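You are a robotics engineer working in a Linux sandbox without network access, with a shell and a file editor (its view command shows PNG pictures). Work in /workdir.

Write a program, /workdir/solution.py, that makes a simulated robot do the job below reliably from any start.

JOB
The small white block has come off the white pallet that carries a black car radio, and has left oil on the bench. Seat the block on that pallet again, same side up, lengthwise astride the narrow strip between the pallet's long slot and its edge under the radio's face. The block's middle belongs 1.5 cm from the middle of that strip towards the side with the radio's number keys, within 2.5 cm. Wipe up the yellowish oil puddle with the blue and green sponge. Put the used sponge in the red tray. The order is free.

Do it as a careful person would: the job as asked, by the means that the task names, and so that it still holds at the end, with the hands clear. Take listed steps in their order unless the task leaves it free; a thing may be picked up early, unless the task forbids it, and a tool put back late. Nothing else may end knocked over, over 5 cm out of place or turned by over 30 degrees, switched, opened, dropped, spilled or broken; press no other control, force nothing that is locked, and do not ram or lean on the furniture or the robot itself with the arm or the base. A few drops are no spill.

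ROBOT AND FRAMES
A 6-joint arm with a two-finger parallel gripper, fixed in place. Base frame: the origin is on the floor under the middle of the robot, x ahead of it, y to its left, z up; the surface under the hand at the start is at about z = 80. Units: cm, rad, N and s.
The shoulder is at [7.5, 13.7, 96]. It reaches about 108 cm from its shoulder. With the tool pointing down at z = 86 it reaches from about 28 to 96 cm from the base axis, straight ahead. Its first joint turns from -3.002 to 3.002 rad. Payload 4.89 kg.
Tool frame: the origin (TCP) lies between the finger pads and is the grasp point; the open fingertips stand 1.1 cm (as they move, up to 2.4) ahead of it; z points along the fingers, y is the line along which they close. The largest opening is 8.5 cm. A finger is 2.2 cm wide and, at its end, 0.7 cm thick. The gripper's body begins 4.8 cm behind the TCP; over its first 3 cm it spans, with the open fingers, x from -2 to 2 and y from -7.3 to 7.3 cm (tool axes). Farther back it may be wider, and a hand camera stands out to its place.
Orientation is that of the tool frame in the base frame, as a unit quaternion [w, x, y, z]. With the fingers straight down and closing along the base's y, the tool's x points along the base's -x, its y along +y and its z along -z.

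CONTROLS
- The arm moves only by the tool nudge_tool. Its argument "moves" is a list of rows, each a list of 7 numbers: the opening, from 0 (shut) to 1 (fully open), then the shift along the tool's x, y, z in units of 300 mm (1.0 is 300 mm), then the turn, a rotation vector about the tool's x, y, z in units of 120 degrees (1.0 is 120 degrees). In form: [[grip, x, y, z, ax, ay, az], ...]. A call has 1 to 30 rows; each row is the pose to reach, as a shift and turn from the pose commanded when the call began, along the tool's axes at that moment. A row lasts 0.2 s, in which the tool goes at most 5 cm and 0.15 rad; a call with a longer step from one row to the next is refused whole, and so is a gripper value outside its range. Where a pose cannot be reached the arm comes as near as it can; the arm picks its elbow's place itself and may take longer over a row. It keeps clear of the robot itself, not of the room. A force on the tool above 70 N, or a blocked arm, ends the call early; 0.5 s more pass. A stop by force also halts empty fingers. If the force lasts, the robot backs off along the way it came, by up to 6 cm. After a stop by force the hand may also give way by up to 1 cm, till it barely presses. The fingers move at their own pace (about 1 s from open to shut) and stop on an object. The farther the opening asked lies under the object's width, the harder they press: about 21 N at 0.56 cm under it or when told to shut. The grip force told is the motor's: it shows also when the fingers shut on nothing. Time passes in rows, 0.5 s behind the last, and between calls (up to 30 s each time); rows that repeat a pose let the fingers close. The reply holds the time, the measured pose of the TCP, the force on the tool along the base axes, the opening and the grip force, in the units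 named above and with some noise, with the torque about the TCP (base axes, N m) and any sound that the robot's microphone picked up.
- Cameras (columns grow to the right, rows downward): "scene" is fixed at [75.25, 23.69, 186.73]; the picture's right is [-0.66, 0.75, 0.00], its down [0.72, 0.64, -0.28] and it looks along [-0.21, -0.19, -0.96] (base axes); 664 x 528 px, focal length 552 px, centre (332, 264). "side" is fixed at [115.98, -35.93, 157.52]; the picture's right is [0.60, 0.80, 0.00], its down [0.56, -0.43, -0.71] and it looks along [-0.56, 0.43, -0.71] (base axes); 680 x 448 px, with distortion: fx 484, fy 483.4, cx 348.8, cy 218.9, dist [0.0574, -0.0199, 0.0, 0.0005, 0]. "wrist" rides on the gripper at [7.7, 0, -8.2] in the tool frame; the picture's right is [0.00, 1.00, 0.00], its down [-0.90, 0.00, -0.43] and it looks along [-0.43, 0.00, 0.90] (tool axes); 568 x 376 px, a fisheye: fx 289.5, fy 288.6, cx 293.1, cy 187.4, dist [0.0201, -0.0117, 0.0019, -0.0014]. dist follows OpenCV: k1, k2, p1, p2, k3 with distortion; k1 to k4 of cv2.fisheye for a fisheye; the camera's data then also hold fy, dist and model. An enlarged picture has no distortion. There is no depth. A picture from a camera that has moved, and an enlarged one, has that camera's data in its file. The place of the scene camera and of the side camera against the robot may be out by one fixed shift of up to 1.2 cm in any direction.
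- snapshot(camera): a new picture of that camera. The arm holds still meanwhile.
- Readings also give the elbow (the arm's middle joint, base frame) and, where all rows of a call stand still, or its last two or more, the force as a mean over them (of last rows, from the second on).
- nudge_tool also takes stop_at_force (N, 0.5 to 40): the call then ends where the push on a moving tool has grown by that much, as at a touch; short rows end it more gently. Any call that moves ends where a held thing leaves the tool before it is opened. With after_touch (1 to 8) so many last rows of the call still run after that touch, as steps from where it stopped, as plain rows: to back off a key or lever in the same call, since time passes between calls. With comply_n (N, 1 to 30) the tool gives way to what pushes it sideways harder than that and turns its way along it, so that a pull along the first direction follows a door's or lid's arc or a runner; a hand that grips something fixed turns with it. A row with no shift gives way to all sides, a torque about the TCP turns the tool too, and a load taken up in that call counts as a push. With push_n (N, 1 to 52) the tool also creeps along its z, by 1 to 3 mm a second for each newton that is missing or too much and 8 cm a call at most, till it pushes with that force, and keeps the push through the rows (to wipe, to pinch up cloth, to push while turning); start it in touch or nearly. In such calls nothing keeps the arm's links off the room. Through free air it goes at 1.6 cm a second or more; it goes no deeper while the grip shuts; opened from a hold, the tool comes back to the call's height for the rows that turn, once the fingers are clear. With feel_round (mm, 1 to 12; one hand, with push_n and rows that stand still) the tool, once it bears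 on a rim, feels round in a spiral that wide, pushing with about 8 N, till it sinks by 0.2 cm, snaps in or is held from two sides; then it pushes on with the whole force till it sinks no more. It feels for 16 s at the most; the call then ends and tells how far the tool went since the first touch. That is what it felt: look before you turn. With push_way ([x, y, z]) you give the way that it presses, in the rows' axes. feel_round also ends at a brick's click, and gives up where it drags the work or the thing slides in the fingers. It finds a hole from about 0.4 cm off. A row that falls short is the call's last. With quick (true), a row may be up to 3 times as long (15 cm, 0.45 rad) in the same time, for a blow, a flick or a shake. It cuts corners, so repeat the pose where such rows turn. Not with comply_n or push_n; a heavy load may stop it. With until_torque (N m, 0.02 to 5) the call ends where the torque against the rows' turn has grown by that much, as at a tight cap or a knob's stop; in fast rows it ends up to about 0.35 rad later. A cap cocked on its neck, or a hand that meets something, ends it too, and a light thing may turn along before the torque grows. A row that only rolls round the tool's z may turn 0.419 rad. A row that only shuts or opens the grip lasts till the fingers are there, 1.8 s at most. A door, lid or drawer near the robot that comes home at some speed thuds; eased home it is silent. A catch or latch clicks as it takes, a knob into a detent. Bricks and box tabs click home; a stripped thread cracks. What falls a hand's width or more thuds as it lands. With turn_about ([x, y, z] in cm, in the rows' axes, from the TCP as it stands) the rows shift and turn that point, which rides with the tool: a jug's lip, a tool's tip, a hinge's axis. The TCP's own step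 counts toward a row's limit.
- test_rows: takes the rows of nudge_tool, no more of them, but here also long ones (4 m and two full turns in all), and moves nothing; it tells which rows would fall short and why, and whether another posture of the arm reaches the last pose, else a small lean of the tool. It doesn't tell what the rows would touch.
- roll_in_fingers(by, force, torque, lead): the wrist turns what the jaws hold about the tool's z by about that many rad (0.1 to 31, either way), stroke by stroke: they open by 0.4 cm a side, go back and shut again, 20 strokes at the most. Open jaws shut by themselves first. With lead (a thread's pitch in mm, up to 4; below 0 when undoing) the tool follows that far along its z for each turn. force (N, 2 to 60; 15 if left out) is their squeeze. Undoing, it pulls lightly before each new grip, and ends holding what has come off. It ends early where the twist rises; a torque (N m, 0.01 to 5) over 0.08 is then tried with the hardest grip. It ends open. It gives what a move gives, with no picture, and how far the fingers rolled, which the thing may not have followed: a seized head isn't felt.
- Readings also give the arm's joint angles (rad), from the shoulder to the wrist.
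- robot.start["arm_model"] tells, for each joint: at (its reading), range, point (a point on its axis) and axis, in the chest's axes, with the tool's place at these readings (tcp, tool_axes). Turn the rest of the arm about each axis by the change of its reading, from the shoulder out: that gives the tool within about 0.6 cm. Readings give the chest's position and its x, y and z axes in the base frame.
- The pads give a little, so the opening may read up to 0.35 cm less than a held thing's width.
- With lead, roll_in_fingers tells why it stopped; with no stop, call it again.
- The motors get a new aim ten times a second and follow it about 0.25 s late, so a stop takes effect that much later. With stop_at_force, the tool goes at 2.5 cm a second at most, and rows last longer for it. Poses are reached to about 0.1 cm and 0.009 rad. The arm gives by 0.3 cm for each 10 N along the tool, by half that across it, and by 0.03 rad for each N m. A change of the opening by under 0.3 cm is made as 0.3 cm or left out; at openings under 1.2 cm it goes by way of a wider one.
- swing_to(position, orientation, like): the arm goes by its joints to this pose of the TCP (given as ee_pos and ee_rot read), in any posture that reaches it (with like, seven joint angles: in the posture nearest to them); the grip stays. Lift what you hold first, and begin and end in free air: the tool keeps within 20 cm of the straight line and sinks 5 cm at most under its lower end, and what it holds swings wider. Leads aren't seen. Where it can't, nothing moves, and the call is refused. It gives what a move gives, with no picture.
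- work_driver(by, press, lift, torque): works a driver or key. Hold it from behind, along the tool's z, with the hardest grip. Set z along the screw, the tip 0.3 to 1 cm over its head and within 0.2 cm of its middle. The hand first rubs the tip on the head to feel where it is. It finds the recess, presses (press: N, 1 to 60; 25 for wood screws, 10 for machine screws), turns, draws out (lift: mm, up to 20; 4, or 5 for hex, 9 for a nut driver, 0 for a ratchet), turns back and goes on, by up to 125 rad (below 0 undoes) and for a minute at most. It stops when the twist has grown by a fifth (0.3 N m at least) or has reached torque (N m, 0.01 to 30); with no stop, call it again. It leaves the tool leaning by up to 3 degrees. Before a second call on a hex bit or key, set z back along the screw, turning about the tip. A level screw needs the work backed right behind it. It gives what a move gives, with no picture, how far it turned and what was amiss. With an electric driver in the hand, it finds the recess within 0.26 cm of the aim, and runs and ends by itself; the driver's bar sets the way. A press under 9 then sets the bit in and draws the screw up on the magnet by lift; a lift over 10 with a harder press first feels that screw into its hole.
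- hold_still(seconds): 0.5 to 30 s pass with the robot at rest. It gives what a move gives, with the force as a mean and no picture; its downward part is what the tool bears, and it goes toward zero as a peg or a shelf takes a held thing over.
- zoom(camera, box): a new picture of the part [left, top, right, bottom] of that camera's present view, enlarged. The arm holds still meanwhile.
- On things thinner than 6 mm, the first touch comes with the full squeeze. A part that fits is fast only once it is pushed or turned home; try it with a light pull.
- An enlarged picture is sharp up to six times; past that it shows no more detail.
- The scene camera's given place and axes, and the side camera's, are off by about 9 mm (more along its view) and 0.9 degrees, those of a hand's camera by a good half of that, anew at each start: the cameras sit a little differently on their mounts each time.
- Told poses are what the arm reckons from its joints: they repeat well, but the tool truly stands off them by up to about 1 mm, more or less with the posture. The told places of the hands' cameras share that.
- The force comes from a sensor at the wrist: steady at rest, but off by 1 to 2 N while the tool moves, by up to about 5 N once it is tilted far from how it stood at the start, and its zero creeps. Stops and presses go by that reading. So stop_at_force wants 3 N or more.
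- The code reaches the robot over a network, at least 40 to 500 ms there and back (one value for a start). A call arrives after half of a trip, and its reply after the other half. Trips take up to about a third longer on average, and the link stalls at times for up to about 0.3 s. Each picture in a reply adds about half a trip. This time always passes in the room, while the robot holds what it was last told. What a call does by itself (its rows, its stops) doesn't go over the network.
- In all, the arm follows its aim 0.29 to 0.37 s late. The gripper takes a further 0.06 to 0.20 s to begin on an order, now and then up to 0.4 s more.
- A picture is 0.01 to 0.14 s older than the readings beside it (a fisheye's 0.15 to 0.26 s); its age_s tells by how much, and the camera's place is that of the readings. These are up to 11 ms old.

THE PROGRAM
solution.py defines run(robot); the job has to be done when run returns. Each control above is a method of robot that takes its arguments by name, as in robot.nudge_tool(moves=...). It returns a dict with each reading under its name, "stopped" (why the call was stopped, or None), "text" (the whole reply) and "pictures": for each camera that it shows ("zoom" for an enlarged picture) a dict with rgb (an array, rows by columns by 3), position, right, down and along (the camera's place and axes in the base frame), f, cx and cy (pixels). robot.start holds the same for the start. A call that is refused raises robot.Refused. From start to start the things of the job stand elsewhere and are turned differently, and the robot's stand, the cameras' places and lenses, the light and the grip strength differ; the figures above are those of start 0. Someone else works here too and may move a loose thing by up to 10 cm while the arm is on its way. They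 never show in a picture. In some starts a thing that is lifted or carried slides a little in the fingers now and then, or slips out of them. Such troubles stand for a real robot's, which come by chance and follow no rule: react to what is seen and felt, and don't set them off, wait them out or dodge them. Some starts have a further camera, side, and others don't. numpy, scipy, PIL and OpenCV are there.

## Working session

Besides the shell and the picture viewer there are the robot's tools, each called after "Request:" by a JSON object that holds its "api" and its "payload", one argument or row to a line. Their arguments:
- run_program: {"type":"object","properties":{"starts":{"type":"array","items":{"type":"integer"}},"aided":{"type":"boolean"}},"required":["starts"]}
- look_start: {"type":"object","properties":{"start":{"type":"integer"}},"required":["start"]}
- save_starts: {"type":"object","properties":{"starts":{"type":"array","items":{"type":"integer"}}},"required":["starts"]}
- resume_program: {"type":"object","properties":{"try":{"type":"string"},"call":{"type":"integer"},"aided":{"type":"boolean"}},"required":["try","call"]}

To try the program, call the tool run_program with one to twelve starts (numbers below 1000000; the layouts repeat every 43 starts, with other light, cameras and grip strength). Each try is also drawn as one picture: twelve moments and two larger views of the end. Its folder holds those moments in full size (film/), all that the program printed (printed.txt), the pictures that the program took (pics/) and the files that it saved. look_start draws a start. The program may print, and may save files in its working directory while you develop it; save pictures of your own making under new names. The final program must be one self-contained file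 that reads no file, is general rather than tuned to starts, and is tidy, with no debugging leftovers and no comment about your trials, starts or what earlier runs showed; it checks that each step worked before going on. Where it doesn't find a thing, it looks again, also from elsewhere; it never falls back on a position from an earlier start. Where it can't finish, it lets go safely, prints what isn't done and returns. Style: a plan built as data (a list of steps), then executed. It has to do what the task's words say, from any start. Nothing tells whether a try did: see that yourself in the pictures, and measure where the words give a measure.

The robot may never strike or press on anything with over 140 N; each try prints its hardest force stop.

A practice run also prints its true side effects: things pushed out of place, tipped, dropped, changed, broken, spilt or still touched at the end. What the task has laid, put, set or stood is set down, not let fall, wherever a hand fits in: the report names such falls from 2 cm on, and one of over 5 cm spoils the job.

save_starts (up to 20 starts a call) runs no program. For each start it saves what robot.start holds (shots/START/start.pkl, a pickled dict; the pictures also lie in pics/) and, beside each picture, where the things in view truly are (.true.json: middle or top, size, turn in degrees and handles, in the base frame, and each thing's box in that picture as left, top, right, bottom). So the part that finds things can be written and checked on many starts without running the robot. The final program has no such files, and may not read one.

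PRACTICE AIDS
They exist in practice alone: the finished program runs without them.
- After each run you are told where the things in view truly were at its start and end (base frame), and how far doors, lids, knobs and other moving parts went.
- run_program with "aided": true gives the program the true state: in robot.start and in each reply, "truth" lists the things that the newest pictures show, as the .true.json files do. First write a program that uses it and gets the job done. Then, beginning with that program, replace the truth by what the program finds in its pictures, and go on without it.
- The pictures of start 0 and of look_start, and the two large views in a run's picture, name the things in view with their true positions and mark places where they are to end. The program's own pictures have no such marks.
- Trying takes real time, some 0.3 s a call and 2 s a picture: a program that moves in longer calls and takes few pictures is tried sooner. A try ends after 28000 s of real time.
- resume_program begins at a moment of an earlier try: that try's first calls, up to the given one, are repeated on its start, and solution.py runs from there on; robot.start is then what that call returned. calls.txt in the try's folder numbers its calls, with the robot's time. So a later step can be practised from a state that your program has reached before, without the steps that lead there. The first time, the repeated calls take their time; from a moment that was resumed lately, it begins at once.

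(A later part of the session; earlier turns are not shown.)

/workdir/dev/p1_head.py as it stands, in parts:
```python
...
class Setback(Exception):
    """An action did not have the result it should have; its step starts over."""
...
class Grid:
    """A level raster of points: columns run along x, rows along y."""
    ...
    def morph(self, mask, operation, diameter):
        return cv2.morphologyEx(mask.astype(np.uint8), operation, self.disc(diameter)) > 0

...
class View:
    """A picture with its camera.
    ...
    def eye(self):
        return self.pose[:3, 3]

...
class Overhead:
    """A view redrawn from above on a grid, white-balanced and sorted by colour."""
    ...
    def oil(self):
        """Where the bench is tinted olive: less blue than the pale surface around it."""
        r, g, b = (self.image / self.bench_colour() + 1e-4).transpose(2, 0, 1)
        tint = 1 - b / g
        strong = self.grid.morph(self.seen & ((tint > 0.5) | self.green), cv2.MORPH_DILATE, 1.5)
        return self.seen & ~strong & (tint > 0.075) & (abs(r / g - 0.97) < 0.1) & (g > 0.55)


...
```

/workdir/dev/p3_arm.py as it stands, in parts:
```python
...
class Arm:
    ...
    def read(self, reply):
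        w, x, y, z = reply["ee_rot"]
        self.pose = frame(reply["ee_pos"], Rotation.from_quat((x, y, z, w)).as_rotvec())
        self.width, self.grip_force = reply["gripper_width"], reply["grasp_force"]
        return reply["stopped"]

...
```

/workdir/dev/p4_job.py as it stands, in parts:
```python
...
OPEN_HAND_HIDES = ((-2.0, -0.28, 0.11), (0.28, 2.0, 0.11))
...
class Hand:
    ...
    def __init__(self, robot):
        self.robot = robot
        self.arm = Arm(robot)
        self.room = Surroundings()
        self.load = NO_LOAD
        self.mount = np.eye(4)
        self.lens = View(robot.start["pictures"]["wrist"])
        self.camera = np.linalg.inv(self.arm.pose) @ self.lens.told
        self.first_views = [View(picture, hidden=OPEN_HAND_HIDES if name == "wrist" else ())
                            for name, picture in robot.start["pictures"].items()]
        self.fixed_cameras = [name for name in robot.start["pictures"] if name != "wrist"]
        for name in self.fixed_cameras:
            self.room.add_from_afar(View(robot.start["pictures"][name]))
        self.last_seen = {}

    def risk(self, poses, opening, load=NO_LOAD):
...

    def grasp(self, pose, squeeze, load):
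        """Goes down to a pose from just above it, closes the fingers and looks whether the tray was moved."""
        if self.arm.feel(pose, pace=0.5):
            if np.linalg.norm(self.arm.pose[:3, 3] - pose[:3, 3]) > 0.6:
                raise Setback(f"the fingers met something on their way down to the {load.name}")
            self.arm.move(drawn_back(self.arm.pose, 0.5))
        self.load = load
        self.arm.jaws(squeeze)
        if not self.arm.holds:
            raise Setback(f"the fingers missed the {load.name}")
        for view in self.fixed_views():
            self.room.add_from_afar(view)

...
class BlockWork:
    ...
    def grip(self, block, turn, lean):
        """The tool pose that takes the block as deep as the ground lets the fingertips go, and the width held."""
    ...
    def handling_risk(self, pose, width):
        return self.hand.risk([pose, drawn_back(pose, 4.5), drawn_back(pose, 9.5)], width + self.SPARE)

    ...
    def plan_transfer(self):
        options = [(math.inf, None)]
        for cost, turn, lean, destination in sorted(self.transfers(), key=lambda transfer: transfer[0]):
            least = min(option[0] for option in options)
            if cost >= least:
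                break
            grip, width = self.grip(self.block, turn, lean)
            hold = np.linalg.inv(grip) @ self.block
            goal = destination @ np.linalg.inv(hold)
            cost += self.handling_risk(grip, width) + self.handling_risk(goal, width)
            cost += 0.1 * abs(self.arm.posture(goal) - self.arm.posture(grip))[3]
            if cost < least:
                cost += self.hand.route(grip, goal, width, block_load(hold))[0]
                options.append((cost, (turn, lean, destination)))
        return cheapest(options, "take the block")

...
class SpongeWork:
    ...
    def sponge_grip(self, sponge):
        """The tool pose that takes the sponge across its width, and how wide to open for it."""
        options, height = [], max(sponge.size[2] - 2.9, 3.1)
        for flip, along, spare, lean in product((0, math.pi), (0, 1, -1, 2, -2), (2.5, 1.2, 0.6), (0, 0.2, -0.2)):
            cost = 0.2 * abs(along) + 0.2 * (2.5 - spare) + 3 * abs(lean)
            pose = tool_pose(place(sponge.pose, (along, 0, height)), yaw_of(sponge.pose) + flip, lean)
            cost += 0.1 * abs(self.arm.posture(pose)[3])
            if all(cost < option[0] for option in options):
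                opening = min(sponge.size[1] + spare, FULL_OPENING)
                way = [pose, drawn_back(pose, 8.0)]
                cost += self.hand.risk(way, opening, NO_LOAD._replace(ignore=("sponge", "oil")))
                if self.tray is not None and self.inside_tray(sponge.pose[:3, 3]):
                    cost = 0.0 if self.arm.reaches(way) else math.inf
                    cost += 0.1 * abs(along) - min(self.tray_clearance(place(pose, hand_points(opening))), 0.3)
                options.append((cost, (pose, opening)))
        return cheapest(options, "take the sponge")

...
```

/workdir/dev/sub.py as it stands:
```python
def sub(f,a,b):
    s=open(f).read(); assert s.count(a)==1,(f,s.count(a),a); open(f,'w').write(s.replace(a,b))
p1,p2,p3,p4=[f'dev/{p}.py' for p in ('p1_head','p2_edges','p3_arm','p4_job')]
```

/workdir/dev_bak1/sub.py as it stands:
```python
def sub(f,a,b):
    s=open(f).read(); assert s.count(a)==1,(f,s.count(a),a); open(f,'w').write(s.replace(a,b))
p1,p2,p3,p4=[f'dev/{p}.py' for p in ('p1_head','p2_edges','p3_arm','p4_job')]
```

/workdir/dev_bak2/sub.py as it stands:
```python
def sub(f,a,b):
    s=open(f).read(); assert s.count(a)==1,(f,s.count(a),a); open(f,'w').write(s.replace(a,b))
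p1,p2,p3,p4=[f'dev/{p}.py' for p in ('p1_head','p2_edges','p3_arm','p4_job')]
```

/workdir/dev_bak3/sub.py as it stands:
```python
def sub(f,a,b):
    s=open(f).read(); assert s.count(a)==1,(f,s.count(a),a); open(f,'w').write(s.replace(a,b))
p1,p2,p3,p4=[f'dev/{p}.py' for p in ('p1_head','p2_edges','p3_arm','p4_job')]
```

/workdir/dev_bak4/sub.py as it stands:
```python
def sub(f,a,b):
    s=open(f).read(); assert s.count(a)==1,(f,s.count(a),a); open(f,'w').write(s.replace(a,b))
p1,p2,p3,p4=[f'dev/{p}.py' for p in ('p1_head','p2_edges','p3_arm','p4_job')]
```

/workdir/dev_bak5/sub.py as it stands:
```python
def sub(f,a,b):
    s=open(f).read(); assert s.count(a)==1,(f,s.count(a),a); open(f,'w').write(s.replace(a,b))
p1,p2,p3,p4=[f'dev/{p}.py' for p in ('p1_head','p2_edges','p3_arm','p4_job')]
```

View /workdir/tmp/a.png

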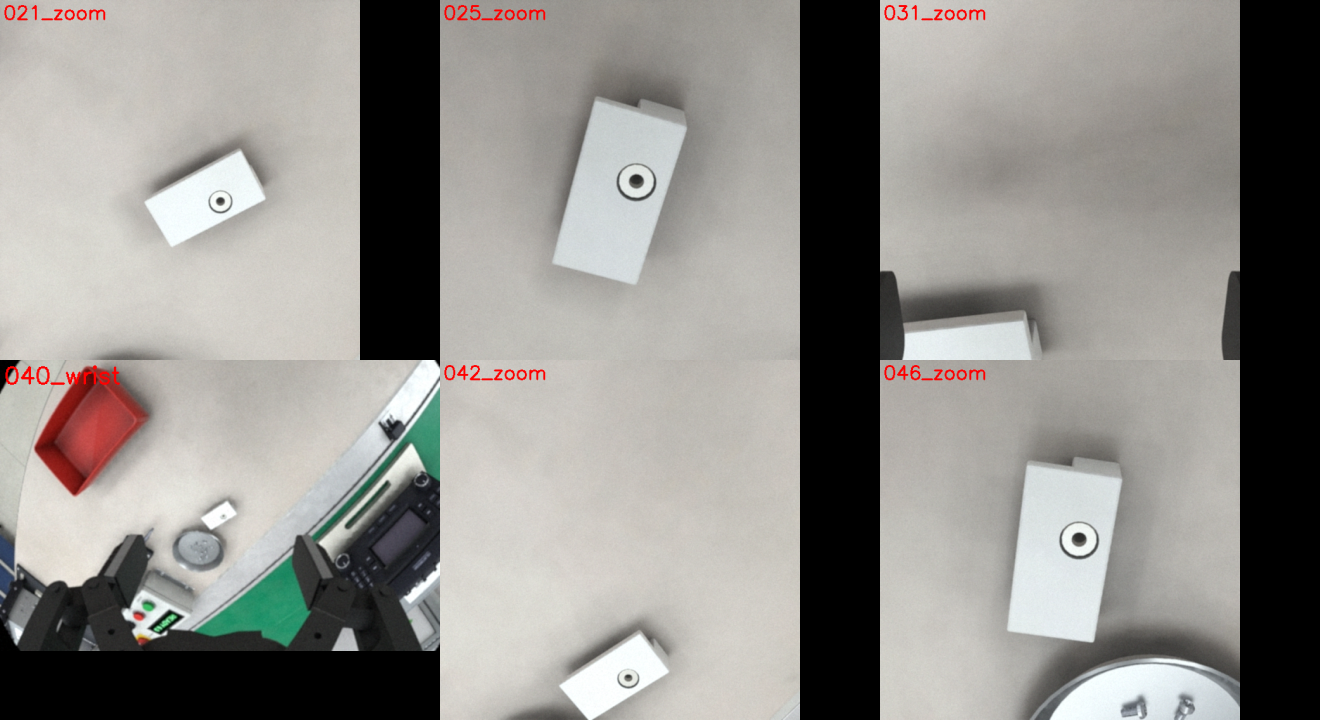

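```bash
cd /workdir && cp -r dev dev_bak6 && python3 - <<'E'
exec(open('dev/sub.py').read())
sub(p4,'''        self.last_seen = {}
''','''        self.last_seen, self.blocked_grips = {}, []
''')
sub(p4,'''    def grasp(self, pose, squeeze, load):''','''    def hindrance(self, grip):
        """A cost for each time that the fingers were stopped on their way down to much the same grip."""
        return 4.0 * sum(np.linalg.norm(grip[:2, 3] - other[:2, 3]) < 1.8 and abs(grip[:3, 1] @ other[:3, 1]) > 0.8
                         for other in self.blocked_grips)

    def grasp(self, pose, squeeze, load):''')
sub(p4,'''                raise Setback(f"the fingers met something on their way down to the {load.name}")
''','''                self.blocked_grips.append(pose)
                raise Setback(f"the fingers met something on their way down to the {load.name}")
''')
sub(p4,'''            cost += self.handling_risk(grip, width) + self.handling_risk(goal, width)
''','''            cost += self.hand.hindrance(grip) + self.handling_risk(grip, width) + self.handling_risk(goal, width)
''')
sub(p4,'''                options.append((cost, (pose, opening)))
''','''                options.append((cost + self.hand.hindrance(pose), (pose, opening)))
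''')
E
cat > dev/t_busy.py <<'E'
import sys,glob,json,random
src=''.join(open(f'dev/{p}.py').read()+'\n' for p in ('p1_head','p2_edges','p3_arm','p4_job')); exec(src)
def load(f):
    c=json.load(open(f[:-4]+'.json')); c['rgb']=cv2.imread(f)[...,::-1]; return View(c,hidden=OPEN_HAND_HIDES)
def busy(top):
    grid=top.grid
    rough=(cv2.morphologyEx(top.light,cv2.MORPH_GRADIENT,np.ones((2,2)))>0.1*top.light+0.02)&grid.morph(top.seen,cv2.MORPH_ERODE,1.0)
    rough&=~grid.morph(top.sponge|top.red|top.belt|top.oil(),cv2.MORPH_DILATE,3.0)
    filled=np.zeros(grid.shape,np.uint8)
    cv2.drawContours(filled,cv2.findContours(grid.morph(rough,cv2.MORPH_CLOSE,1.0).astype(np.uint8),cv2.RETR_EXTERNAL,cv2.CHAIN_APPROX_SIMPLE)[0],-1,1,-1)
    return rough,grid.morph(filled,cv2.MORPH_OPEN,6.0)
tiles=[]
for d in ['031_start201']+sys.argv[1:]:
    fs=sorted(glob.glob(f'runs/{d}/pics/*_wrist.png'))[1:]
    for f in fs[:3] if d.endswith('201') else fs[:1]:
        v=load(f); g=Grid((*v.eye[:2]+8*v.eye[:2]/np.linalg.norm(v.eye[:2]),81),30,.5); t=Overhead(v,g); r,b=busy(t)
        im=cv2.resize((np.clip(t.image,0,1.3)/1.3*255).astype('u1')[...,::-1],None,fx=2,fy=2)
        cv2.drawContours(im,cv2.findContours(cv2.resize(b.astype('u1'),None,fx=2,fy=2,interpolation=0),cv2.RETR_LIST,cv2.CHAIN_APPROX_NONE)[0],-1,(255,0,255),1); tiles.append(im)
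while len(tiles)%5: tiles.append(tiles[0]*0)
cv2.imwrite('tmp/a.png',np.vstack([np.hstack(tiles[i:i+5]) for i in range(0,len(tiles),5)]))
E
python3 dev/t_busy.py 031_start{210,205,198,203,215,221,233} 028_start{63,65,72,78,83}
```

```text
(no output)
```

View /workdir/tmp/a.png

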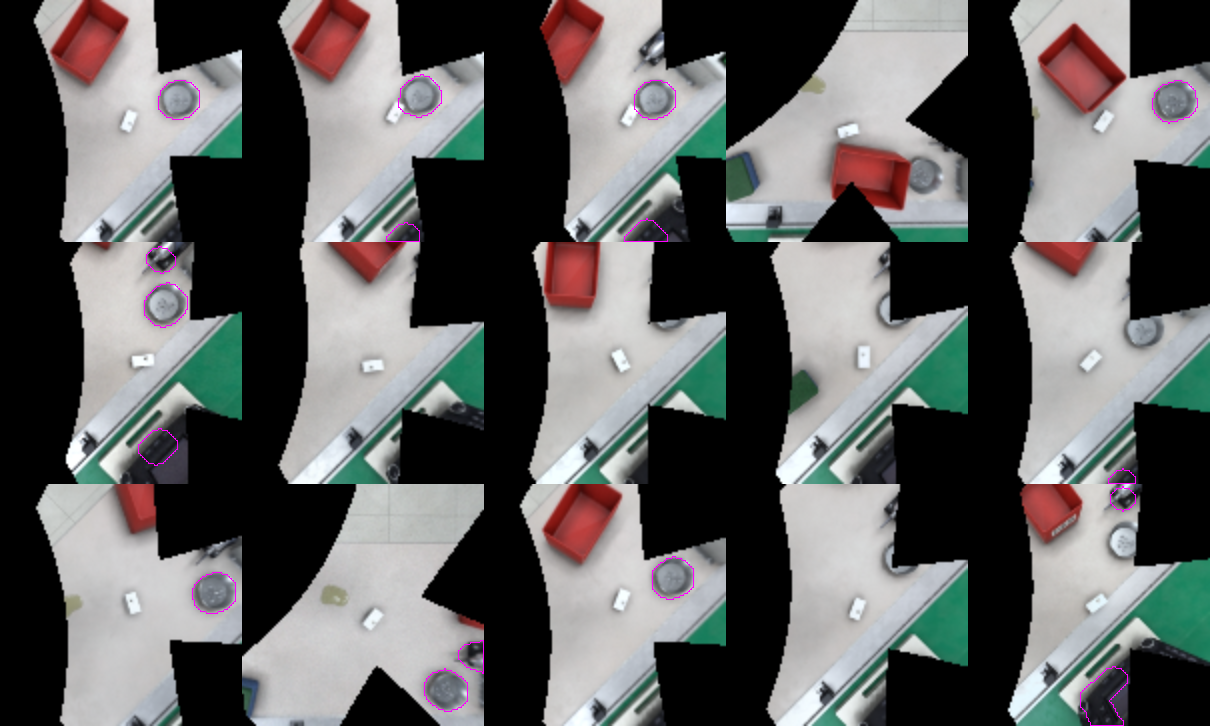

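```bash
cd /workdir && ls && md5sum solution.py tmp/final_v4.py && wc -l dev/p*.py solution.py && diff -r dev_bak6 dev | head -80; cat dev/t_busy.py
```

```text
build.py
dev
dev_bak1
dev_bak2
dev_bak3
dev_bak4
dev_bak5
dev_bak6
digest.py
exp.py
pics
runs
shots
show.py
solution.py
start0
tab.py
tmp
tools_m.py
bb425d4571baf128a0afd212537851dc  solution.py
bb425d4571baf128a0afd212537851dc  tmp/final_v4.py
   396 dev/p1_head.py
   207 dev/p2_edges.py
   224 dev/p3_arm.py
   786 dev/p4_job.py
    42 dev/p9_debug.py
  1583 solution.py
  3238 total
diff -r dev_bak6/p4_job.py dev/p4_job.py
55c55
<         self.last_seen = {}
---
>         self.last_seen, self.blocked_grips = {}, []
95a96,100
>     def hindrance(self, grip):
>         """A cost for each time that the fingers were stopped on their way down to much the same grip."""
>         return 4.0 * sum(np.linalg.norm(grip[:2, 3] - other[:2, 3]) < 1.8 and abs(grip[:3, 1] @ other[:3, 1]) > 0.8
>                          for other in self.blocked_grips)
> 
99a105
>                 self.blocked_grips.append(pose)
442c448
<             cost += self.handling_risk(grip, width) + self.handling_risk(goal, width)
---
>             cost += self.hand.hindrance(grip) + self.handling_risk(grip, width) + self.handling_risk(goal, width)
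611c617
<                 options.append((cost, (pose, opening)))
---
>                 options.append((cost + self.hand.hindrance(pose), (pose, opening)))
Only in dev: t_busy.py
import sys,glob,json,random
src=''.join(open(f'dev/{p}.py').read()+'\n' for p in ('p1_head','p2_edges','p3_arm','p4_job')); exec(src)
def load(f):
    c=json.load(open(f[:-4]+'.json')); c['rgb']=cv2.imread(f)[...,::-1]; return View(c,hidden=OPEN_HAND_HIDES)
def busy(top):
    grid=top.grid
    rough=(cv2.morphologyEx(top.light,cv2.MORPH_GRADIENT,np.ones((2,2)))>0.1*top.light+0.02)&grid.morph(top.seen,cv2.MORPH_ERODE,1.0)
    rough&=~grid.morph(top.sponge|top.red|top.belt|top.oil(),cv2.MORPH_DILATE,3.0)
    filled=np.zeros(grid.shape,np.uint8)
    cv2.drawContours(filled,cv2.findContours(grid.morph(rough,cv2.MORPH_CLOSE,1.0).astype(np.uint8),cv2.RETR_EXTERNAL,cv2.CHAIN_APPROX_SIMPLE)[0],-1,1,-1)
    return rough,grid.morph(filled,cv2.MORPH_OPEN,6.0)
tiles=[]
for d in ['031_start201']+sys.argv[1:]:
    fs=sorted(glob.glob(f'runs/{d}/pics/*_wrist.png'))[1:]
    for f in fs[:3] if d.endswith('201') else fs[:1]:
        v=load(f); g=Grid((*v.eye[:2]+8*v.eye[:2]/np.linalg.norm(v.eye[:2]),81),30,.5); t=Overhead(v,g); r,b=busy(t)
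        im=cv2.resize((np.clip(t.image,0,1.3)/1.3*255).astype('u1')[...,::-1],None,fx=2,fy=2)
        cv2.drawContours(im,cv2.findContours(cv2.resize(b.astype('u1'),None,fx=2,fy=2,interpolation=0),cv2.RETR_LIST,cv2.CHAIN_APPROX_NONE)[0],-1,(255,0,255),1); tiles.append(im)
while len(tiles)%5: tiles.append(tiles[0]*0)
cv2.imwrite('tmp/a.png',np.vstack([np.hstack(tiles[i:i+5]) for i in range(0,len(tiles),5)]))
```

```bash
cd /workdir && cat dev/p4_job.py
```

```text
# ---------------------------------------------------------------- getting about and looking

Load = namedtuple("Load", "name points ignore heights")
NO_LOAD = Load(None, np.empty((0, 3)), (), (BENCH + 9, BENCH + 15, BENCH + 21))

OPEN_HAND_HIDES = ((-2.0, -0.28, 0.11), (0.28, 2.0, 0.11))
FULL_HAND_HIDES = ((-2.0, 2.0, 0.11),)
WHOLE_BENCH = Grid((20, 0, BENCH + 1), 105, 0.25)
TOUR = ((-0.6, 46), (0, 66), (-0.6, 66), (0.3, 46), (0.6, 66), (1.3, 60), (-1.2, 60))
DETOURS = ((0, 0), (-5, 0), (0, 6), (0, -6), (5, 0), (-10, 0), (-7, 10), (-7, -10), (10, 0), (-18, 0))


def squared(hold):
    """The block's pose in the tool frame, centred and set square as the closing fingers leave it."""
    x, y = hold[:3, 0] * (1, 0, 1), np.sign(hold[:3, 1]) * (0, 1, 0)
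    x /= np.linalg.norm(x)
    return np.vstack([np.column_stack([x, y, np.cross(x, y), hold[:3, 3] * (1, 0, 1)]), hold[3]])


def block_load(hold):
    return Load("block", place(hold, BLOCK_CORNERS), (), (BENCH + 1.5, BENCH + 5.0, BENCH + 7.0))


def sponge_load(hold, size):
    points = box_filling((-size[0] / 2, -size[1] / 2, 0), (size[0] / 2, size[1] / 2, size[2]), 1.6)
    return Load("sponge", place(hold, points), ("sponge", "oil"), (BENCH + 2.0, BENCH + 5.2, BENCH + 7.3))


def cheapest(options, what):
    """The choice of the cheapest of these (cost, choice) pairs."""
    cost, choice = min(options, key=lambda option: option[0], default=(math.inf, None))
    log("choose", what, round(cost, 2))
    if cost == math.inf:
        raise NoWay(f"there is no safe way to {what}")
    return choice


class Hand:
    """Takes the tool and its load safely from place to place, and looks about with it."""

    def __init__(self, robot):
        self.robot = robot
        self.arm = Arm(robot)
        self.room = Surroundings()
        self.load = NO_LOAD
        self.mount = np.eye(4)
        self.lens = View(robot.start["pictures"]["wrist"])
        self.camera = np.linalg.inv(self.arm.pose) @ self.lens.told
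        self.first_views = [View(picture, hidden=OPEN_HAND_HIDES if name == "wrist" else ())
                            for name, picture in robot.start["pictures"].items()]
        self.fixed_cameras = [name for name in robot.start["pictures"] if name != "wrist"]
        for name in self.fixed_cameras:
            self.room.add_from_afar(View(robot.start["pictures"][name]))
        self.last_seen, self.blocked_grips = {}, []

    def risk(self, poses, opening, load=NO_LOAD):
        if not self.arm.reaches(poses):
            return math.inf
        points = np.vstack([hand_points(opening), load.points])
        return self.room.risk(np.vstack([place(pose, points) for pose in poses]), load.ignore)

    @staticmethod
    def raised(pose, height, opening, load=NO_LOAD):
        """A pose drawn back along the fingers until fingers and load are above a height."""
        lowest = place(pose, np.vstack([fingertip_points(opening), load.points]))[:, 2].min()
        return drawn_back(pose, max(height - lowest, 0) / -pose[2, 2])

    def route(self, start, goal, opening, load):
        """The risk and the poses of the best way up from a pose and over to above another."""
        best = (math.inf, None)
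        ends = [self.room.from_seat(pose[:3, 3])[0] for pose in (start, goal)]
        for (rank, height), detour in product(enumerate(load.heights), DETOURS):
            cost = 0.25 * rank + 0.01 * math.hypot(*detour)
            if cost >= best[0]:
                continue
            first, last = (self.raised(pose, height, opening, load) for pose in (start, goal))
            middle = shifted(self.arm.blend(first, last, [0.5])[0], self.room.seat[:3, :2] @ detour)
            if load.name and any(detour) and self.room.from_seat(middle[:3, 3])[0] < min(*ends, -35):
                continue
            cost += self.risk(self.arm.between([first, middle, last], 2.0, 0.2), opening, load)
            if cost < best[0]:
                best = (cost, [first, middle, last])
        return best

    def travel(self, goal):
        """Goes to a pose in free air."""
        way = cheapest([self.route(self.arm.pose, goal, self.arm.opening, self.load)], "get there")
        if self.load.name is None:
            self.arm.move(*way, goal)
        elif self.load.name == "sponge":
            self.arm.move(*way, goal, pace=2.5, turn=0.1)
        elif self.arm.move(*way, goal, pace=1.0, turn=0.08, stop_at_force=12.0):
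            raise Setback("the hand met something on its way")

    def hindrance(self, grip):
        """A cost for each time that the fingers were stopped on their way down to much the same grip."""
        return 4.0 * sum(np.linalg.norm(grip[:2, 3] - other[:2, 3]) < 1.8 and abs(grip[:3, 1] @ other[:3, 1]) > 0.8
                         for other in self.blocked_grips)

    def grasp(self, pose, squeeze, load):
        """Goes down to a pose from just above it, closes the fingers and looks whether the tray was moved."""
        if self.arm.feel(pose, pace=0.5):
            if np.linalg.norm(self.arm.pose[:3, 3] - pose[:3, 3]) > 0.6:
                self.blocked_grips.append(pose)
                raise Setback(f"the fingers met something on their way down to the {load.name}")
            self.arm.move(drawn_back(self.arm.pose, 0.5))
        self.load = load
        self.arm.jaws(squeeze)
        if not self.arm.holds:
            raise Setback(f"the fingers missed the {load.name}")
        for view in self.fixed_views():
            self.room.add_from_afar(view)

    def lower(self, floor):
        """Sinks until the load or a finger touches; tells how high the load then should be."""
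        def height(points):
            return place(self.arm.pose, points)[:, 2].min() - floor

        depth = max(height(self.load.points) + 0.6, height(fingertip_points(self.arm.width)) - 0.5)
        self.arm.feel(shifted(self.arm.pose, -depth * UP), pace=0.25 if self.load.name == "block" else 0.5)
        return height(self.load.points)

    def release(self, opening):
        self.load = NO_LOAD
        self.arm.jaws(opening)

    def release_sponge(self, floor):
        """Opens wide and rises a little. If the sponge hangs on a fingertip, it is stripped off."""
        low = self.arm.pose
        for _ in range(3):
            self.release(FULL_OPENING)
            self.arm.move(shifted(low, 4.5 * UP), pace=1.0)
            top = Overhead(self.wide_view(), Grid((*low[:2, 3], floor + 3), 12, 0.25))
            log("sponge looks", top.sponge.sum() * top.grid.cell ** 2)
            if top.sponge.sum() * top.grid.cell ** 2 < 100:
                return
            depth = place(low, fingertip_points(FULL_OPENING))[:, 2].min() - floor - 1.2
            self.arm.feel(shifted(low, -depth * UP), pace=0.5)
            self.arm.jaws(SPONGE_SIZES[0][1] - 0.5)
        self.release(FULL_OPENING)

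    def withdraw(self):
        """Draws the empty hand out along its fingers, towards the shoulder if it lacks room, and opens it."""
        out = self.raised(self.arm.pose, BENCH + 9, self.arm.opening)
        ends = (shifted(out, -k * heading(self.arm.bearing(out[:3, 3]))) for k in range(0, 11, 2))
        end = next((pose for pose in ends if self.risk([pose], FULL_OPENING) < math.inf), out)
        self.arm.move(out if self.arm.reaches([out]) else end, end, pace=2.0)
        if self.arm.opening < FULL_OPENING:
            self.arm.jaws(FULL_OPENING)

    def let_go(self):
        """Sets down what is held, on a clear place if it can be reached, and clears the hand."""
        self.arm.settle()
        if self.load.name:
            spotter = spot_blocks if self.load.name == "block" else spot_sponges
            if self.arm.holds:
                with suppress(Setback, self.robot.Refused):
                    pose = self.raised(self.arm.pose, self.load.heights[0], self.arm.opening, self.load)
                    spot = self.room.free_spots(pose[:3, 3], self.arm)[0]
                    self.travel(shifted(pose, (*(spot - pose[:3, 3])[:2], 0)))
                with suppress(Setback, self.robot.Refused):
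                    self.lower(BENCH)
            self.last_seen[spotter] = np.array([*place(self.arm.pose, self.load.points).mean(axis=0)[:2], BENCH + 1])
        if self.load.name == "sponge":
            self.release_sponge(BENCH)
        elif self.load.name == "block":
            self.release(self.arm.opening + 2.5)
        self.withdraw()

    def is_clear(self):
        """Whether the hand is empty, well above the bench and well away from the radio."""
        points = place(self.arm.pose, hand_points(self.arm.opening))
        return (not self.arm.holds and points[:, 2].min() > BENCH + 20
                and self.room.from_seat(points)[:, 0].max() < RADIO_FACE - 12)

    def park(self):
        position = place(self.room.seat, (-30, 0, 28))
        self.travel(tool_pose(position, self.arm.bearing(position)))

    def vantage(self, target, standoff, yaw=None):
        """A pose that points the fingers at a target, as upright and as near to this yaw as can be."""
        bearing = self.arm.bearing(target)
        yaw = bearing if yaw is None else yaw
        options = []
        for turn, lean, towards in product((0, 0.3, -0.3, 0.6, -0.6, 1.2, -1.2), np.arange(0, 0.76, 0.15),
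                                           (bearing, yaw_of(self.room.seat))):
            cost = abs(turn) + lean
            if all(cost < option[0] for option in options):
                pose = drawn_back(tool_pose_towards(target, yaw + turn, lean, towards), standoff)
                options.append((cost + 3 * self.risk([pose], FULL_OPENING), pose))
        return cheapest(options, "look at it")

    def fixed_views(self):
        return [View(self.robot.snapshot(camera=name)["pictures"][name]) for name in self.fixed_cameras]

    def wide_view(self):
        self.arm.settle()
        full = self.load.name == "sponge"
        picture = self.robot.snapshot(camera="wrist")["pictures"]["wrist"]
        view = View(picture, self.mount, FULL_HAND_HIDES if full else OPEN_HAND_HIDES, full)
        if self.room.seat is not None:
            self.room.add(view)
        return view

    def view_from_above(self, target):
        aim = np.array([*target[:2], BENCH + 1]) - 2.5 * heading(self.arm.bearing(target))
        self.travel(self.vantage(aim, 22.0))
        return self.wide_view()

    def close_up(self, target, half):
        """An enlarged picture of what lies within half of a target."""
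        self.arm.settle()
        camera = self.arm.pose @ self.camera @ self.mount
        size = np.array(self.lens.rgb.shape[1::-1])
        half = min(self.lens.focal[0] * half / np.linalg.norm(target - camera[:3, 3]), size[1] / 2 - 1)
        centre = np.clip(self.lens.project(target, camera), half, size - 1 - half)
        box = [int(value) for value in (*(centre - half), *(centre + half))]
        return CloseUp(self.robot.zoom(camera="wrist", box=box)["pictures"]["zoom"], self.mount, target)

    def tour(self):
        """New pictures from all cameras, one set for each stop of the hand's tour over the bench."""
        middle = 0.0 if self.room.seat is None else self.arm.bearing(self.room.seat[:3, 3]) - 0.2
        for turn, radius in TOUR:
            stop = tool_pose(self.arm.shoulder + radius * heading(middle + turn) + 18 * UP, middle + turn, 0.1)
            if self.room.seat is None:
                self.arm.move(self.raised(self.arm.pose, BENCH + 24, FULL_OPENING), stop)
            else:
                with suppress(NoWay):
                    self.travel(stop)
            yield [self.wide_view()] + self.fixed_views()

    def sightings(self, spotter):
        """Places where a thing may be: where it was seen last and round there, then what the cameras suggest."""
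        if spotter in self.last_seen:
            ring = [self.last_seen[spotter] + 7.5 * heading(angle) for angle in np.arange(6) * math.tau / 6]
            for position in [self.last_seen[spotter], *filter(self.within_reach, ring)]:
                yield Spot(1.0, position, None)
        for views in chain([] if spotter in self.last_seen else [self.first_views], self.tour()):
            spots = [spot for view in views for spot in spotter(Overhead(view, WHOLE_BENCH))
                     if self.within_reach(spot.position)]
            tried = []
            for spot in sorted(spots, key=lambda spot: -spot.score):
                if len(tried) < 3 and all(np.linalg.norm(spot.position - other) > 8 for other in tried):
                    tried.append(spot.position)
                    log("sighting", spotter.__name__, round(spot.score, 2), np.round(spot.position, 1))
                    yield spot

    def search(self, spotter, examine, name):
        """Examines one sighting after the other; gives the first thing that is confirmed."""
        for spot in self.sightings(spotter):
            with suppress(NoWay):
                found = examine(spot)
                if found is not None:
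                    return found
        raise Setback(f"the {name} was not found")

    def within_reach(self, position):
        """Whether a place is in the arm's range and, once the seat is known, on the bench before it."""
        if not 25 < self.arm.radius(position) < 112:
            return False
        if self.room.seat is None:
            return True
        x, y, _ = self.room.from_seat(position)
        return -60 < x < SLOT_FAR and abs(y) < 55


# ---------------------------------------------------------------- the block

class BlockWork:
    """Finds the pallet and the block, and brings the one onto the other."""

    SPARE, SQUEEZE = 1.7, 0.75
    BY_ENDS, BY_SIDES = (0.0, math.pi), (math.pi / 2, -math.pi / 2)
    SEATING_LEANS = (0.36, 0.28, 0.45)
    LEANS = np.arange(-0.72, 0.55, 0.12)
    BEFORE_SEAT = frame((-4.5, 0.0, 1.6))

    def __init__(self, hand):
        self.hand, self.arm, self.room = hand, hand.arm, hand.room
        self.calibrated = self.just_set_aside = False
        self.block = self.views = self.destination = self.hold = None

    def pallet_is_measured(self):
        return self.calibrated

    def fit_pallet(self, standoff, turn, radius):
        slot = place(self.room.seat, PALLET.middle)
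        self.hand.travel(self.hand.vantage(slot, standoff, yaw_of(self.room.seat) + turn))
        view = self.hand.close_up(slot, 8.0 + radius)
        poses = [self.room.seat @ frame(turn=(0, 0, yaw)) for yaw in np.arange(-0.03, 0.031, 0.005) * radius]
        fit = recognise(PALLET, poses, view, radius, FREE, 3)[0]
        log("pallet", round(fit.share, 2), describe(fit.pose))
        return fit, view

    def examine_seat(self, spot):
        self.room.seat, seat = spot.detail, None
        try:
            fit, _ = self.fit_pallet(24.0, 0.0, 5.0)
            if fit.share > 0.6:
                seat = level((*fit.pose[:2, 3], BENCH), yaw_of(fit.pose))
        finally:
            self.room.seat = seat
        return seat

    def find_pallet(self):
< truncated lines 307-502 >
...o the seat")
        self.arm.feel(way[2], pace=0.1)
        log("edge at", np.round(self.room.from_seat((self.arm.pose @ self.hold)[:3, 3]), 2))

    def set_block_down(self):
        self.just_set_aside = self.room.from_seat(self.destination[:3, 3])[0] < RAIL_NEAR
        if not self.just_set_aside:
            self.bring_to_seat()
        self.hand.lower(BENCH)
        log("set down at", round(place(self.arm.pose, self.hand.load.points)[:, 2].min() - BENCH, 2), describe_block(self.arm.pose @ self.hold))
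        self.hand.last_seen[spot_blocks] = place(self.arm.pose @ self.hold, BLOCK.middle)
        self.hand.release(self.arm.width + 1.2)
        self.hand.withdraw()


# ---------------------------------------------------------------- the oil and the sponge

class SpongeWork:
    """Wipes up the oil and lays the sponge in the tray."""

    PRESSURE = 6.0

    def __init__(self, hand):
        self.hand, self.arm, self.room = hand, hand.arm, hand.room
        self.puddle = self.oil = self.tray = self.hold = self.size = None
        self.laid_down = False

    def fit_tray(self, view, near):
        top = Overhead(view, Grid((*near[:2], BENCH + 3), 28, 0.2))
        covers = top.sponge | top.grid.morph(top.red, cv2.MORPH_CLOSE, 6.0)
        fit = fit_box(top, top.red, covers, TRAY_SIZE, near)
        log("tray", fit and (describe(fit.pose), round(fit.match, 2), round(fit.seen, 2)))
        if fit is None or fit.match < 0.8 or fit.seen < 0.03:
            return False
        self.tray = fit.pose
        self.hand.last_seen[spot_trays] = fit.pose[:3, 3]
        return True

    def examine_tray(self, spot):
        view = self.hand.view_from_above(spot.position)
        return view if self.fit_tray(view, spot.position) else None

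    def find_tray(self):
        return self.hand.search(spot_trays, self.examine_tray, "red tray")

    def fit_sponge(self, view, near):
        top = Overhead(view, Grid((*near[:2], BENCH + 2), 22, 0.15))
        fits = [fit_box(top, top.sponge, top.red, size, spot.position)
                for spot in spot_sponges(top) for size in SPONGE_SIZES]
        fit = max(filter(None, fits), key=lambda fit: fit.match, default=None)
        log("sponge", fit and (describe(fit.pose), fit.size, round(fit.match, 2), round(fit.seen, 2)))
        if fit is None or fit.match < 0.75 or fit.seen < 0.4:
            return None
        self.hand.last_seen[spot_sponges] = fit.pose[:3, 3]
        return fit

    def examine_sponge(self, spot):
        return self.fit_sponge(self.hand.view_from_above(spot.position), spot.position)

    def examine_puddle(self, spot):
        top = Overhead(self.hand.view_from_above(spot.position), Grid((*spot.position[:2], BENCH), 18, 0.15))
        puddles = [puddle for puddle in spot_puddles(top) if puddle.score > 0.15]
        log("puddles", [(round(p.score, 2), np.round(p.position, 1), np.round(np.ptp(p.detail, axis=0), 1)) for p in puddles])
        return max(puddles, key=lambda puddle: puddle.score).detail if puddles else None

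    def pose_beside_puddle(self):
        """A pose from which the camera sees the puddle's place past the sponge in the fingers."""
        middle = np.array([*self.puddle.mean(axis=0), self.arm.pose[2, 3]])
        options = []
        for yaw, side in product(np.arange(0, math.tau, math.pi / 6), (12.0, -12.0)):
            pose = tool_pose(place(level(middle, yaw), (4.5, side, 0)), yaw)
            pose = self.hand.raised(pose, BENCH + 2.5, self.arm.opening, self.hand.load)
            change = self.arm.posture(pose) - self.arm.posture(self.arm.pose)
            cost = 0.2 * abs(change[3]) + 0.03 * np.linalg.norm(pose[:3, 3] - self.arm.pose[:3, 3])
            cost += 0.2 * max(-42 - self.room.from_seat(pose[:3, 3])[0], 0)
            options.append((cost + self.hand.risk([pose], self.arm.opening, self.hand.load), pose))
        return cheapest(options, "look at the wiped place")

    def oil_is_gone(self):
        if self.puddle is None:
            self.puddle = self.oil = self.hand.search(spot_puddles, self.examine_puddle, "oil puddle")
            self.find_tray()
            return False
        middle = np.array([*self.puddle.mean(axis=0), BENCH])
        if self.hand.load.name:
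            self.hand.travel(self.pose_beside_puddle())
            view = self.hand.wide_view()
        else:
            view = self.hand.view_from_above(middle)
        grid = Grid(middle, 16, 0.15)
        top = Overhead(view, grid)
        place_of_puddle = cv2.fillConvexPoly(np.zeros(grid.shape, np.uint8),
                                             np.round(grid.pixels(self.puddle)).astype(np.int32), 1) > 0
        left = grid.morph(top.oil(), cv2.MORPH_OPEN, 0.45) & grid.morph(place_of_puddle, cv2.MORPH_DILATE, 6.0)
        shown = (top.seen & ~top.sponge)[place_of_puddle].mean()
        log("oil left", round(left.sum() * grid.cell ** 2, 2), "seen", round(shown, 2))
        if left.sum() * grid.cell ** 2 > 0.3:
            self.oil = grid.points[left][:, :2]
            return False
        return shown > 0.85

    def sponge_grip(self, sponge):
        """The tool pose that takes the sponge across its width, and how wide to open for it."""
        options, height = [], max(sponge.size[2] - 2.9, 3.1)
        for flip, along, spare, lean in product((0, math.pi), (0, 1, -1, 2, -2), (2.5, 1.2, 0.6), (0, 0.2, -0.2)):
            cost = 0.2 * abs(along) + 0.2 * (2.5 - spare) + 3 * abs(lean)
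            pose = tool_pose(place(sponge.pose, (along, 0, height)), yaw_of(sponge.pose) + flip, lean)
            cost += 0.1 * abs(self.arm.posture(pose)[3])
            if all(cost < option[0] for option in options):
                opening = min(sponge.size[1] + spare, FULL_OPENING)
                way = [pose, drawn_back(pose, 8.0)]
                cost += self.hand.risk(way, opening, NO_LOAD._replace(ignore=("sponge", "oil")))
                if self.tray is not None and self.inside_tray(sponge.pose[:3, 3]):
                    cost = 0.0 if self.arm.reaches(way) else math.inf
                    cost += 0.1 * abs(along) - min(self.tray_clearance(place(pose, hand_points(opening))), 0.3)
                options.append((cost + self.hand.hindrance(pose), (pose, opening)))
        return cheapest(options, "take the sponge")

    def take_sponge(self):
        if self.hand.load.name:
            return
        first = self.hand.search(spot_sponges, self.examine_sponge, "sponge")
        grip, opening = self.sponge_grip(first)
        self.hand.travel(drawn_back(grip, 8.0))
        sponge = self.fit_sponge(self.hand.wide_view(), first.pose[:3, 3])
        if sponge is None or np.linalg.norm(sponge.pose[:3, 3] - first.pose[:3, 3]) > 2.0:
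            raise Setback("the sponge is no longer where it was")
        grip, opening = self.sponge_grip(sponge)
        self.arm.move(drawn_back(grip, 8.0))
        if opening < FULL_OPENING:
            self.arm.jaws(opening)
        self.arm.move(drawn_back(grip, 3.5))
        self.hold, self.size, self.laid_down = np.linalg.inv(grip) @ sponge.pose, sponge.size, False
        self.hand.grasp(grip, 0.75 * self.size[1], sponge_load(self.hold, self.size))
        self.arm.move(shifted(self.arm.pose, 2.0 * UP), pace=1.0)

    def plan_strokes(self):
        """The tool's way to and fro over the oil, with the sponge's long side leading."""
        options = []
        for yaw in np.arange(0, math.tau, math.pi / 12):
            across, along = self.oil @ heading(yaw)[:2], self.oil @ heading(yaw + math.pi / 2)[:2]
            spare = max(np.ptp(across) - self.size[0] + 2.0, 0)
            lanes = (across.min() + across.max()) / 2 + np.linspace(-spare, spare, 3) / 2
            ends = along.min() - self.size[1] / 2 - 0.7, along.max() + self.size[1] / 2 + 0.7
            for first, last in (ends, ends[::-1]):
                stops = [(lanes[0], first), (lanes[0], last), (lanes[2], last), (lanes[2], first),
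                         (lanes[1], first), (lanes[1], last)]
                way = [level((0, 0, BENCH), yaw) @ frame((x, y, 0)) @ np.linalg.inv(self.hold) for x, y in stops]
                change = self.arm.posture(way[0]) - self.arm.posture(self.arm.pose)
                cost = 0.1 * abs(change[3]) + 0.01 * np.linalg.norm(way[0][:3, 3] - self.arm.pose[:3, 3])
                cost += 0.1 * spare + 0.2 * max(-46 - min(self.room.from_seat(pose[:3, 3])[0] for pose in way), 0)
                swept = self.arm.between(way[1::-1] + way[2:4], 2.0, 0.2)
                options.append((cost + self.hand.risk(swept, self.arm.opening, self.hand.load), way))
        return cheapest(options, "wipe")

    def wipe(self):
        way = self.plan_strokes()
        self.hand.travel(shifted(way[0], 2.0 * UP))
        if self.hand.lower(BENCH) > 1.9:
            raise Setback("the sponge met something above the bench")
        for pose in way[1:]:
            self.arm.move(shifted(pose, UP * (self.arm.pose[2, 3] - pose[2, 3])), pace=1.0, push_n=self.PRESSURE)
        self.arm.move(shifted(way[-1], 2.0 * UP), pace=1.0)

    def inside_tray(self, position):
        return (abs(place(np.linalg.inv(self.tray), position)[:2]) < np.array(TRAY_SIZE[:2]) / 2).all()

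    def tray_clearance(self, points):
        """How far points over the tray keep from its walls."""
        local = place(np.linalg.inv(self.tray), points)
        inward = (np.array(TRAY_SIZE[:2]) / 2 - TRAY_WALL - abs(local[:, :2])).min(axis=1)
        return np.maximum(inward, local[:, 2] - TRAY_SIZE[2]).min()

    def pose_over_tray(self):
        """The pose from which the sponge sinks into the tray with the most room and the least lean."""
        points = np.vstack([hand_points(FULL_OPENING), self.hand.load.points])
        points, middle = points[points[:, 2] > -9], self.tray[:3, 3]
        options = []
        for lean, turn in product(np.arange(0, 0.65, 0.08), np.arange(0, math.tau, math.pi / 12)):
            pose = tool_pose_towards(middle, yaw_of(self.tray) + turn, lean, self.arm.bearing(middle))
            sponge = place(pose, self.hand.load.points)
            pose = shifted(pose, middle - (*sponge.mean(axis=0)[:2], sponge[:, 2].min() - TRAY_WALL))
            cost = lean + 0.03 * abs(self.arm.posture(pose) - self.arm.posture(self.arm.pose))[3]
            for x, y in product(range(-3, 4), (-0.5, 0, 0.5)):
                low = shifted(pose, self.tray[:3, :2] @ (x, y))
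                high = shifted(low, UP * (TRAY_SIZE[2] + 1.5))
                if self.arm.reaches([low, high]):
                    room = min(self.tray_clearance(place(low, points)), 1.2)
                    options.append((cost + 0.02 * abs(x) - room, high))
        return cheapest(options, "reach into the tray")

    def carry_to_tray(self):
        """Carries the sponge low until it is near the tray, then over it, and looks that it is still there."""
        if self.tray is None:
            raise Setback("the tray's place is not known")
        away = (self.arm.pose[:3, 3] - self.tray[:3, 3]) * (1, 1, 0)
        if np.linalg.norm(away) > 24:
            near = shifted(self.arm.pose, away * (19 / np.linalg.norm(away) - 1))
            if self.hand.risk([near], self.arm.opening, self.hand.load) == 0:
                self.hand.travel(near)
        for _ in range(3):
            self.hand.travel(self.pose_over_tray())
            tray = self.tray
            if not self.fit_tray(self.hand.wide_view(), tray[:3, 3]):
                break
            corners = box_points(TRAY_SIZE)
            gaps = np.linalg.norm(place(tray, corners)[:, None] - place(self.tray, corners), axis=2).min(axis=1)
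            if gaps.max() < 1.0:
                self.tray = tray
                return
        self.tray = None
        raise Setback("the tray is no longer where it was")

    def lay_sponge_down(self):
        height = self.hand.lower(BENCH + TRAY_WALL)
        log("sponge down at", round(height, 2))
        if height > 2.2:
            raise Setback("the sponge caught on the tray's rim")
        self.hand.last_seen[spot_sponges], self.laid_down = self.tray[:3, 3], True
        self.hand.release_sponge(BENCH + TRAY_WALL)
        self.arm.move(shifted(self.arm.pose, 2.5 * UP), pace=1.0)
        self.hand.withdraw()

    def sponge_is_in_tray(self):
        if self.hand.load.name:
            return False
        view = self.find_tray()
        grid = Grid((*self.tray[:2, 3], BENCH + TRAY_SIZE[2]), 16, 0.2)
        sponge = grid.morph(Overhead(view, grid).sponge, cv2.MORPH_OPEN, 1.0)
        beyond = (abs(place(np.linalg.inv(self.tray), grid.points)[..., :2]) - np.array(TRAY_SIZE[:2]) / 2).max(axis=2)
        sponge = max(grid.blobs(sponge, 1, 200), key=lambda blob: blob[beyond < 0].sum(), default=sponge)
        within, over = (sponge[part].sum() * grid.cell ** 2 for part in (beyond < 0.6, beyond >= 0.6))
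        log("sponge in tray", round(within, 1), round(over, 1))
        return self.laid_down and within > 15 and over < 2.0


# ---------------------------------------------------------------- the plan

Step = namedtuple("Step", "goal holds actions tries vital", defaults=(False,))


def make_plan(hand):
    """Each step has a check, and actions that are repeated until that check holds."""
    block, sponge = BlockWork(hand), SpongeWork(hand)
    seat_block = [block.take_block, block.carry_block, block.set_block_down]
    return [
        Step("the pallet is found and measured", block.pallet_is_measured,
             [block.find_pallet, block.measure_pallet], tries=3, vital=True),
        Step("the block is seated on the pallet", block.block_is_seated, seat_block, tries=12),
        Step("the oil is wiped up", sponge.oil_is_gone, [sponge.take_sponge, sponge.wipe], tries=7),
        Step("the sponge is laid in the red tray", sponge.sponge_is_in_tray,
             [sponge.take_sponge, sponge.carry_to_tray, sponge.lay_sponge_down], tries=6),
        Step("the block is in its seat at the end", block.block_is_seated, seat_block, tries=3),
        Step("the hand is clear of the work", hand.is_clear, [hand.park], tries=2),
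    ]


def carry_out(step, hand):
    """Tells whether the step's goal holds. After any setback the hand lets go before it tries again."""
    for tries_left in range(step.tries, -1, -1):
        try:
            if step.holds():
                return True
            for action in step.actions if tries_left else ():
                action()
        except Exception as setback:
            print(f"setback: {setback}")
            log(trace(setback))
            with suppress(Setback, hand.robot.Refused):
                hand.let_go()
    return False


def run(robot):
    hand = Hand(robot)
    plan, done = make_plan(hand), []
    for step in plan:
        if carry_out(step, hand):
            done.append(step)
        elif step.vital:
            break
    with suppress(Setback, robot.Refused):
        hand.let_go()
    for step in plan:
        print(f"{'done' if step in done else 'NOT done'}: {step.goal}")
```

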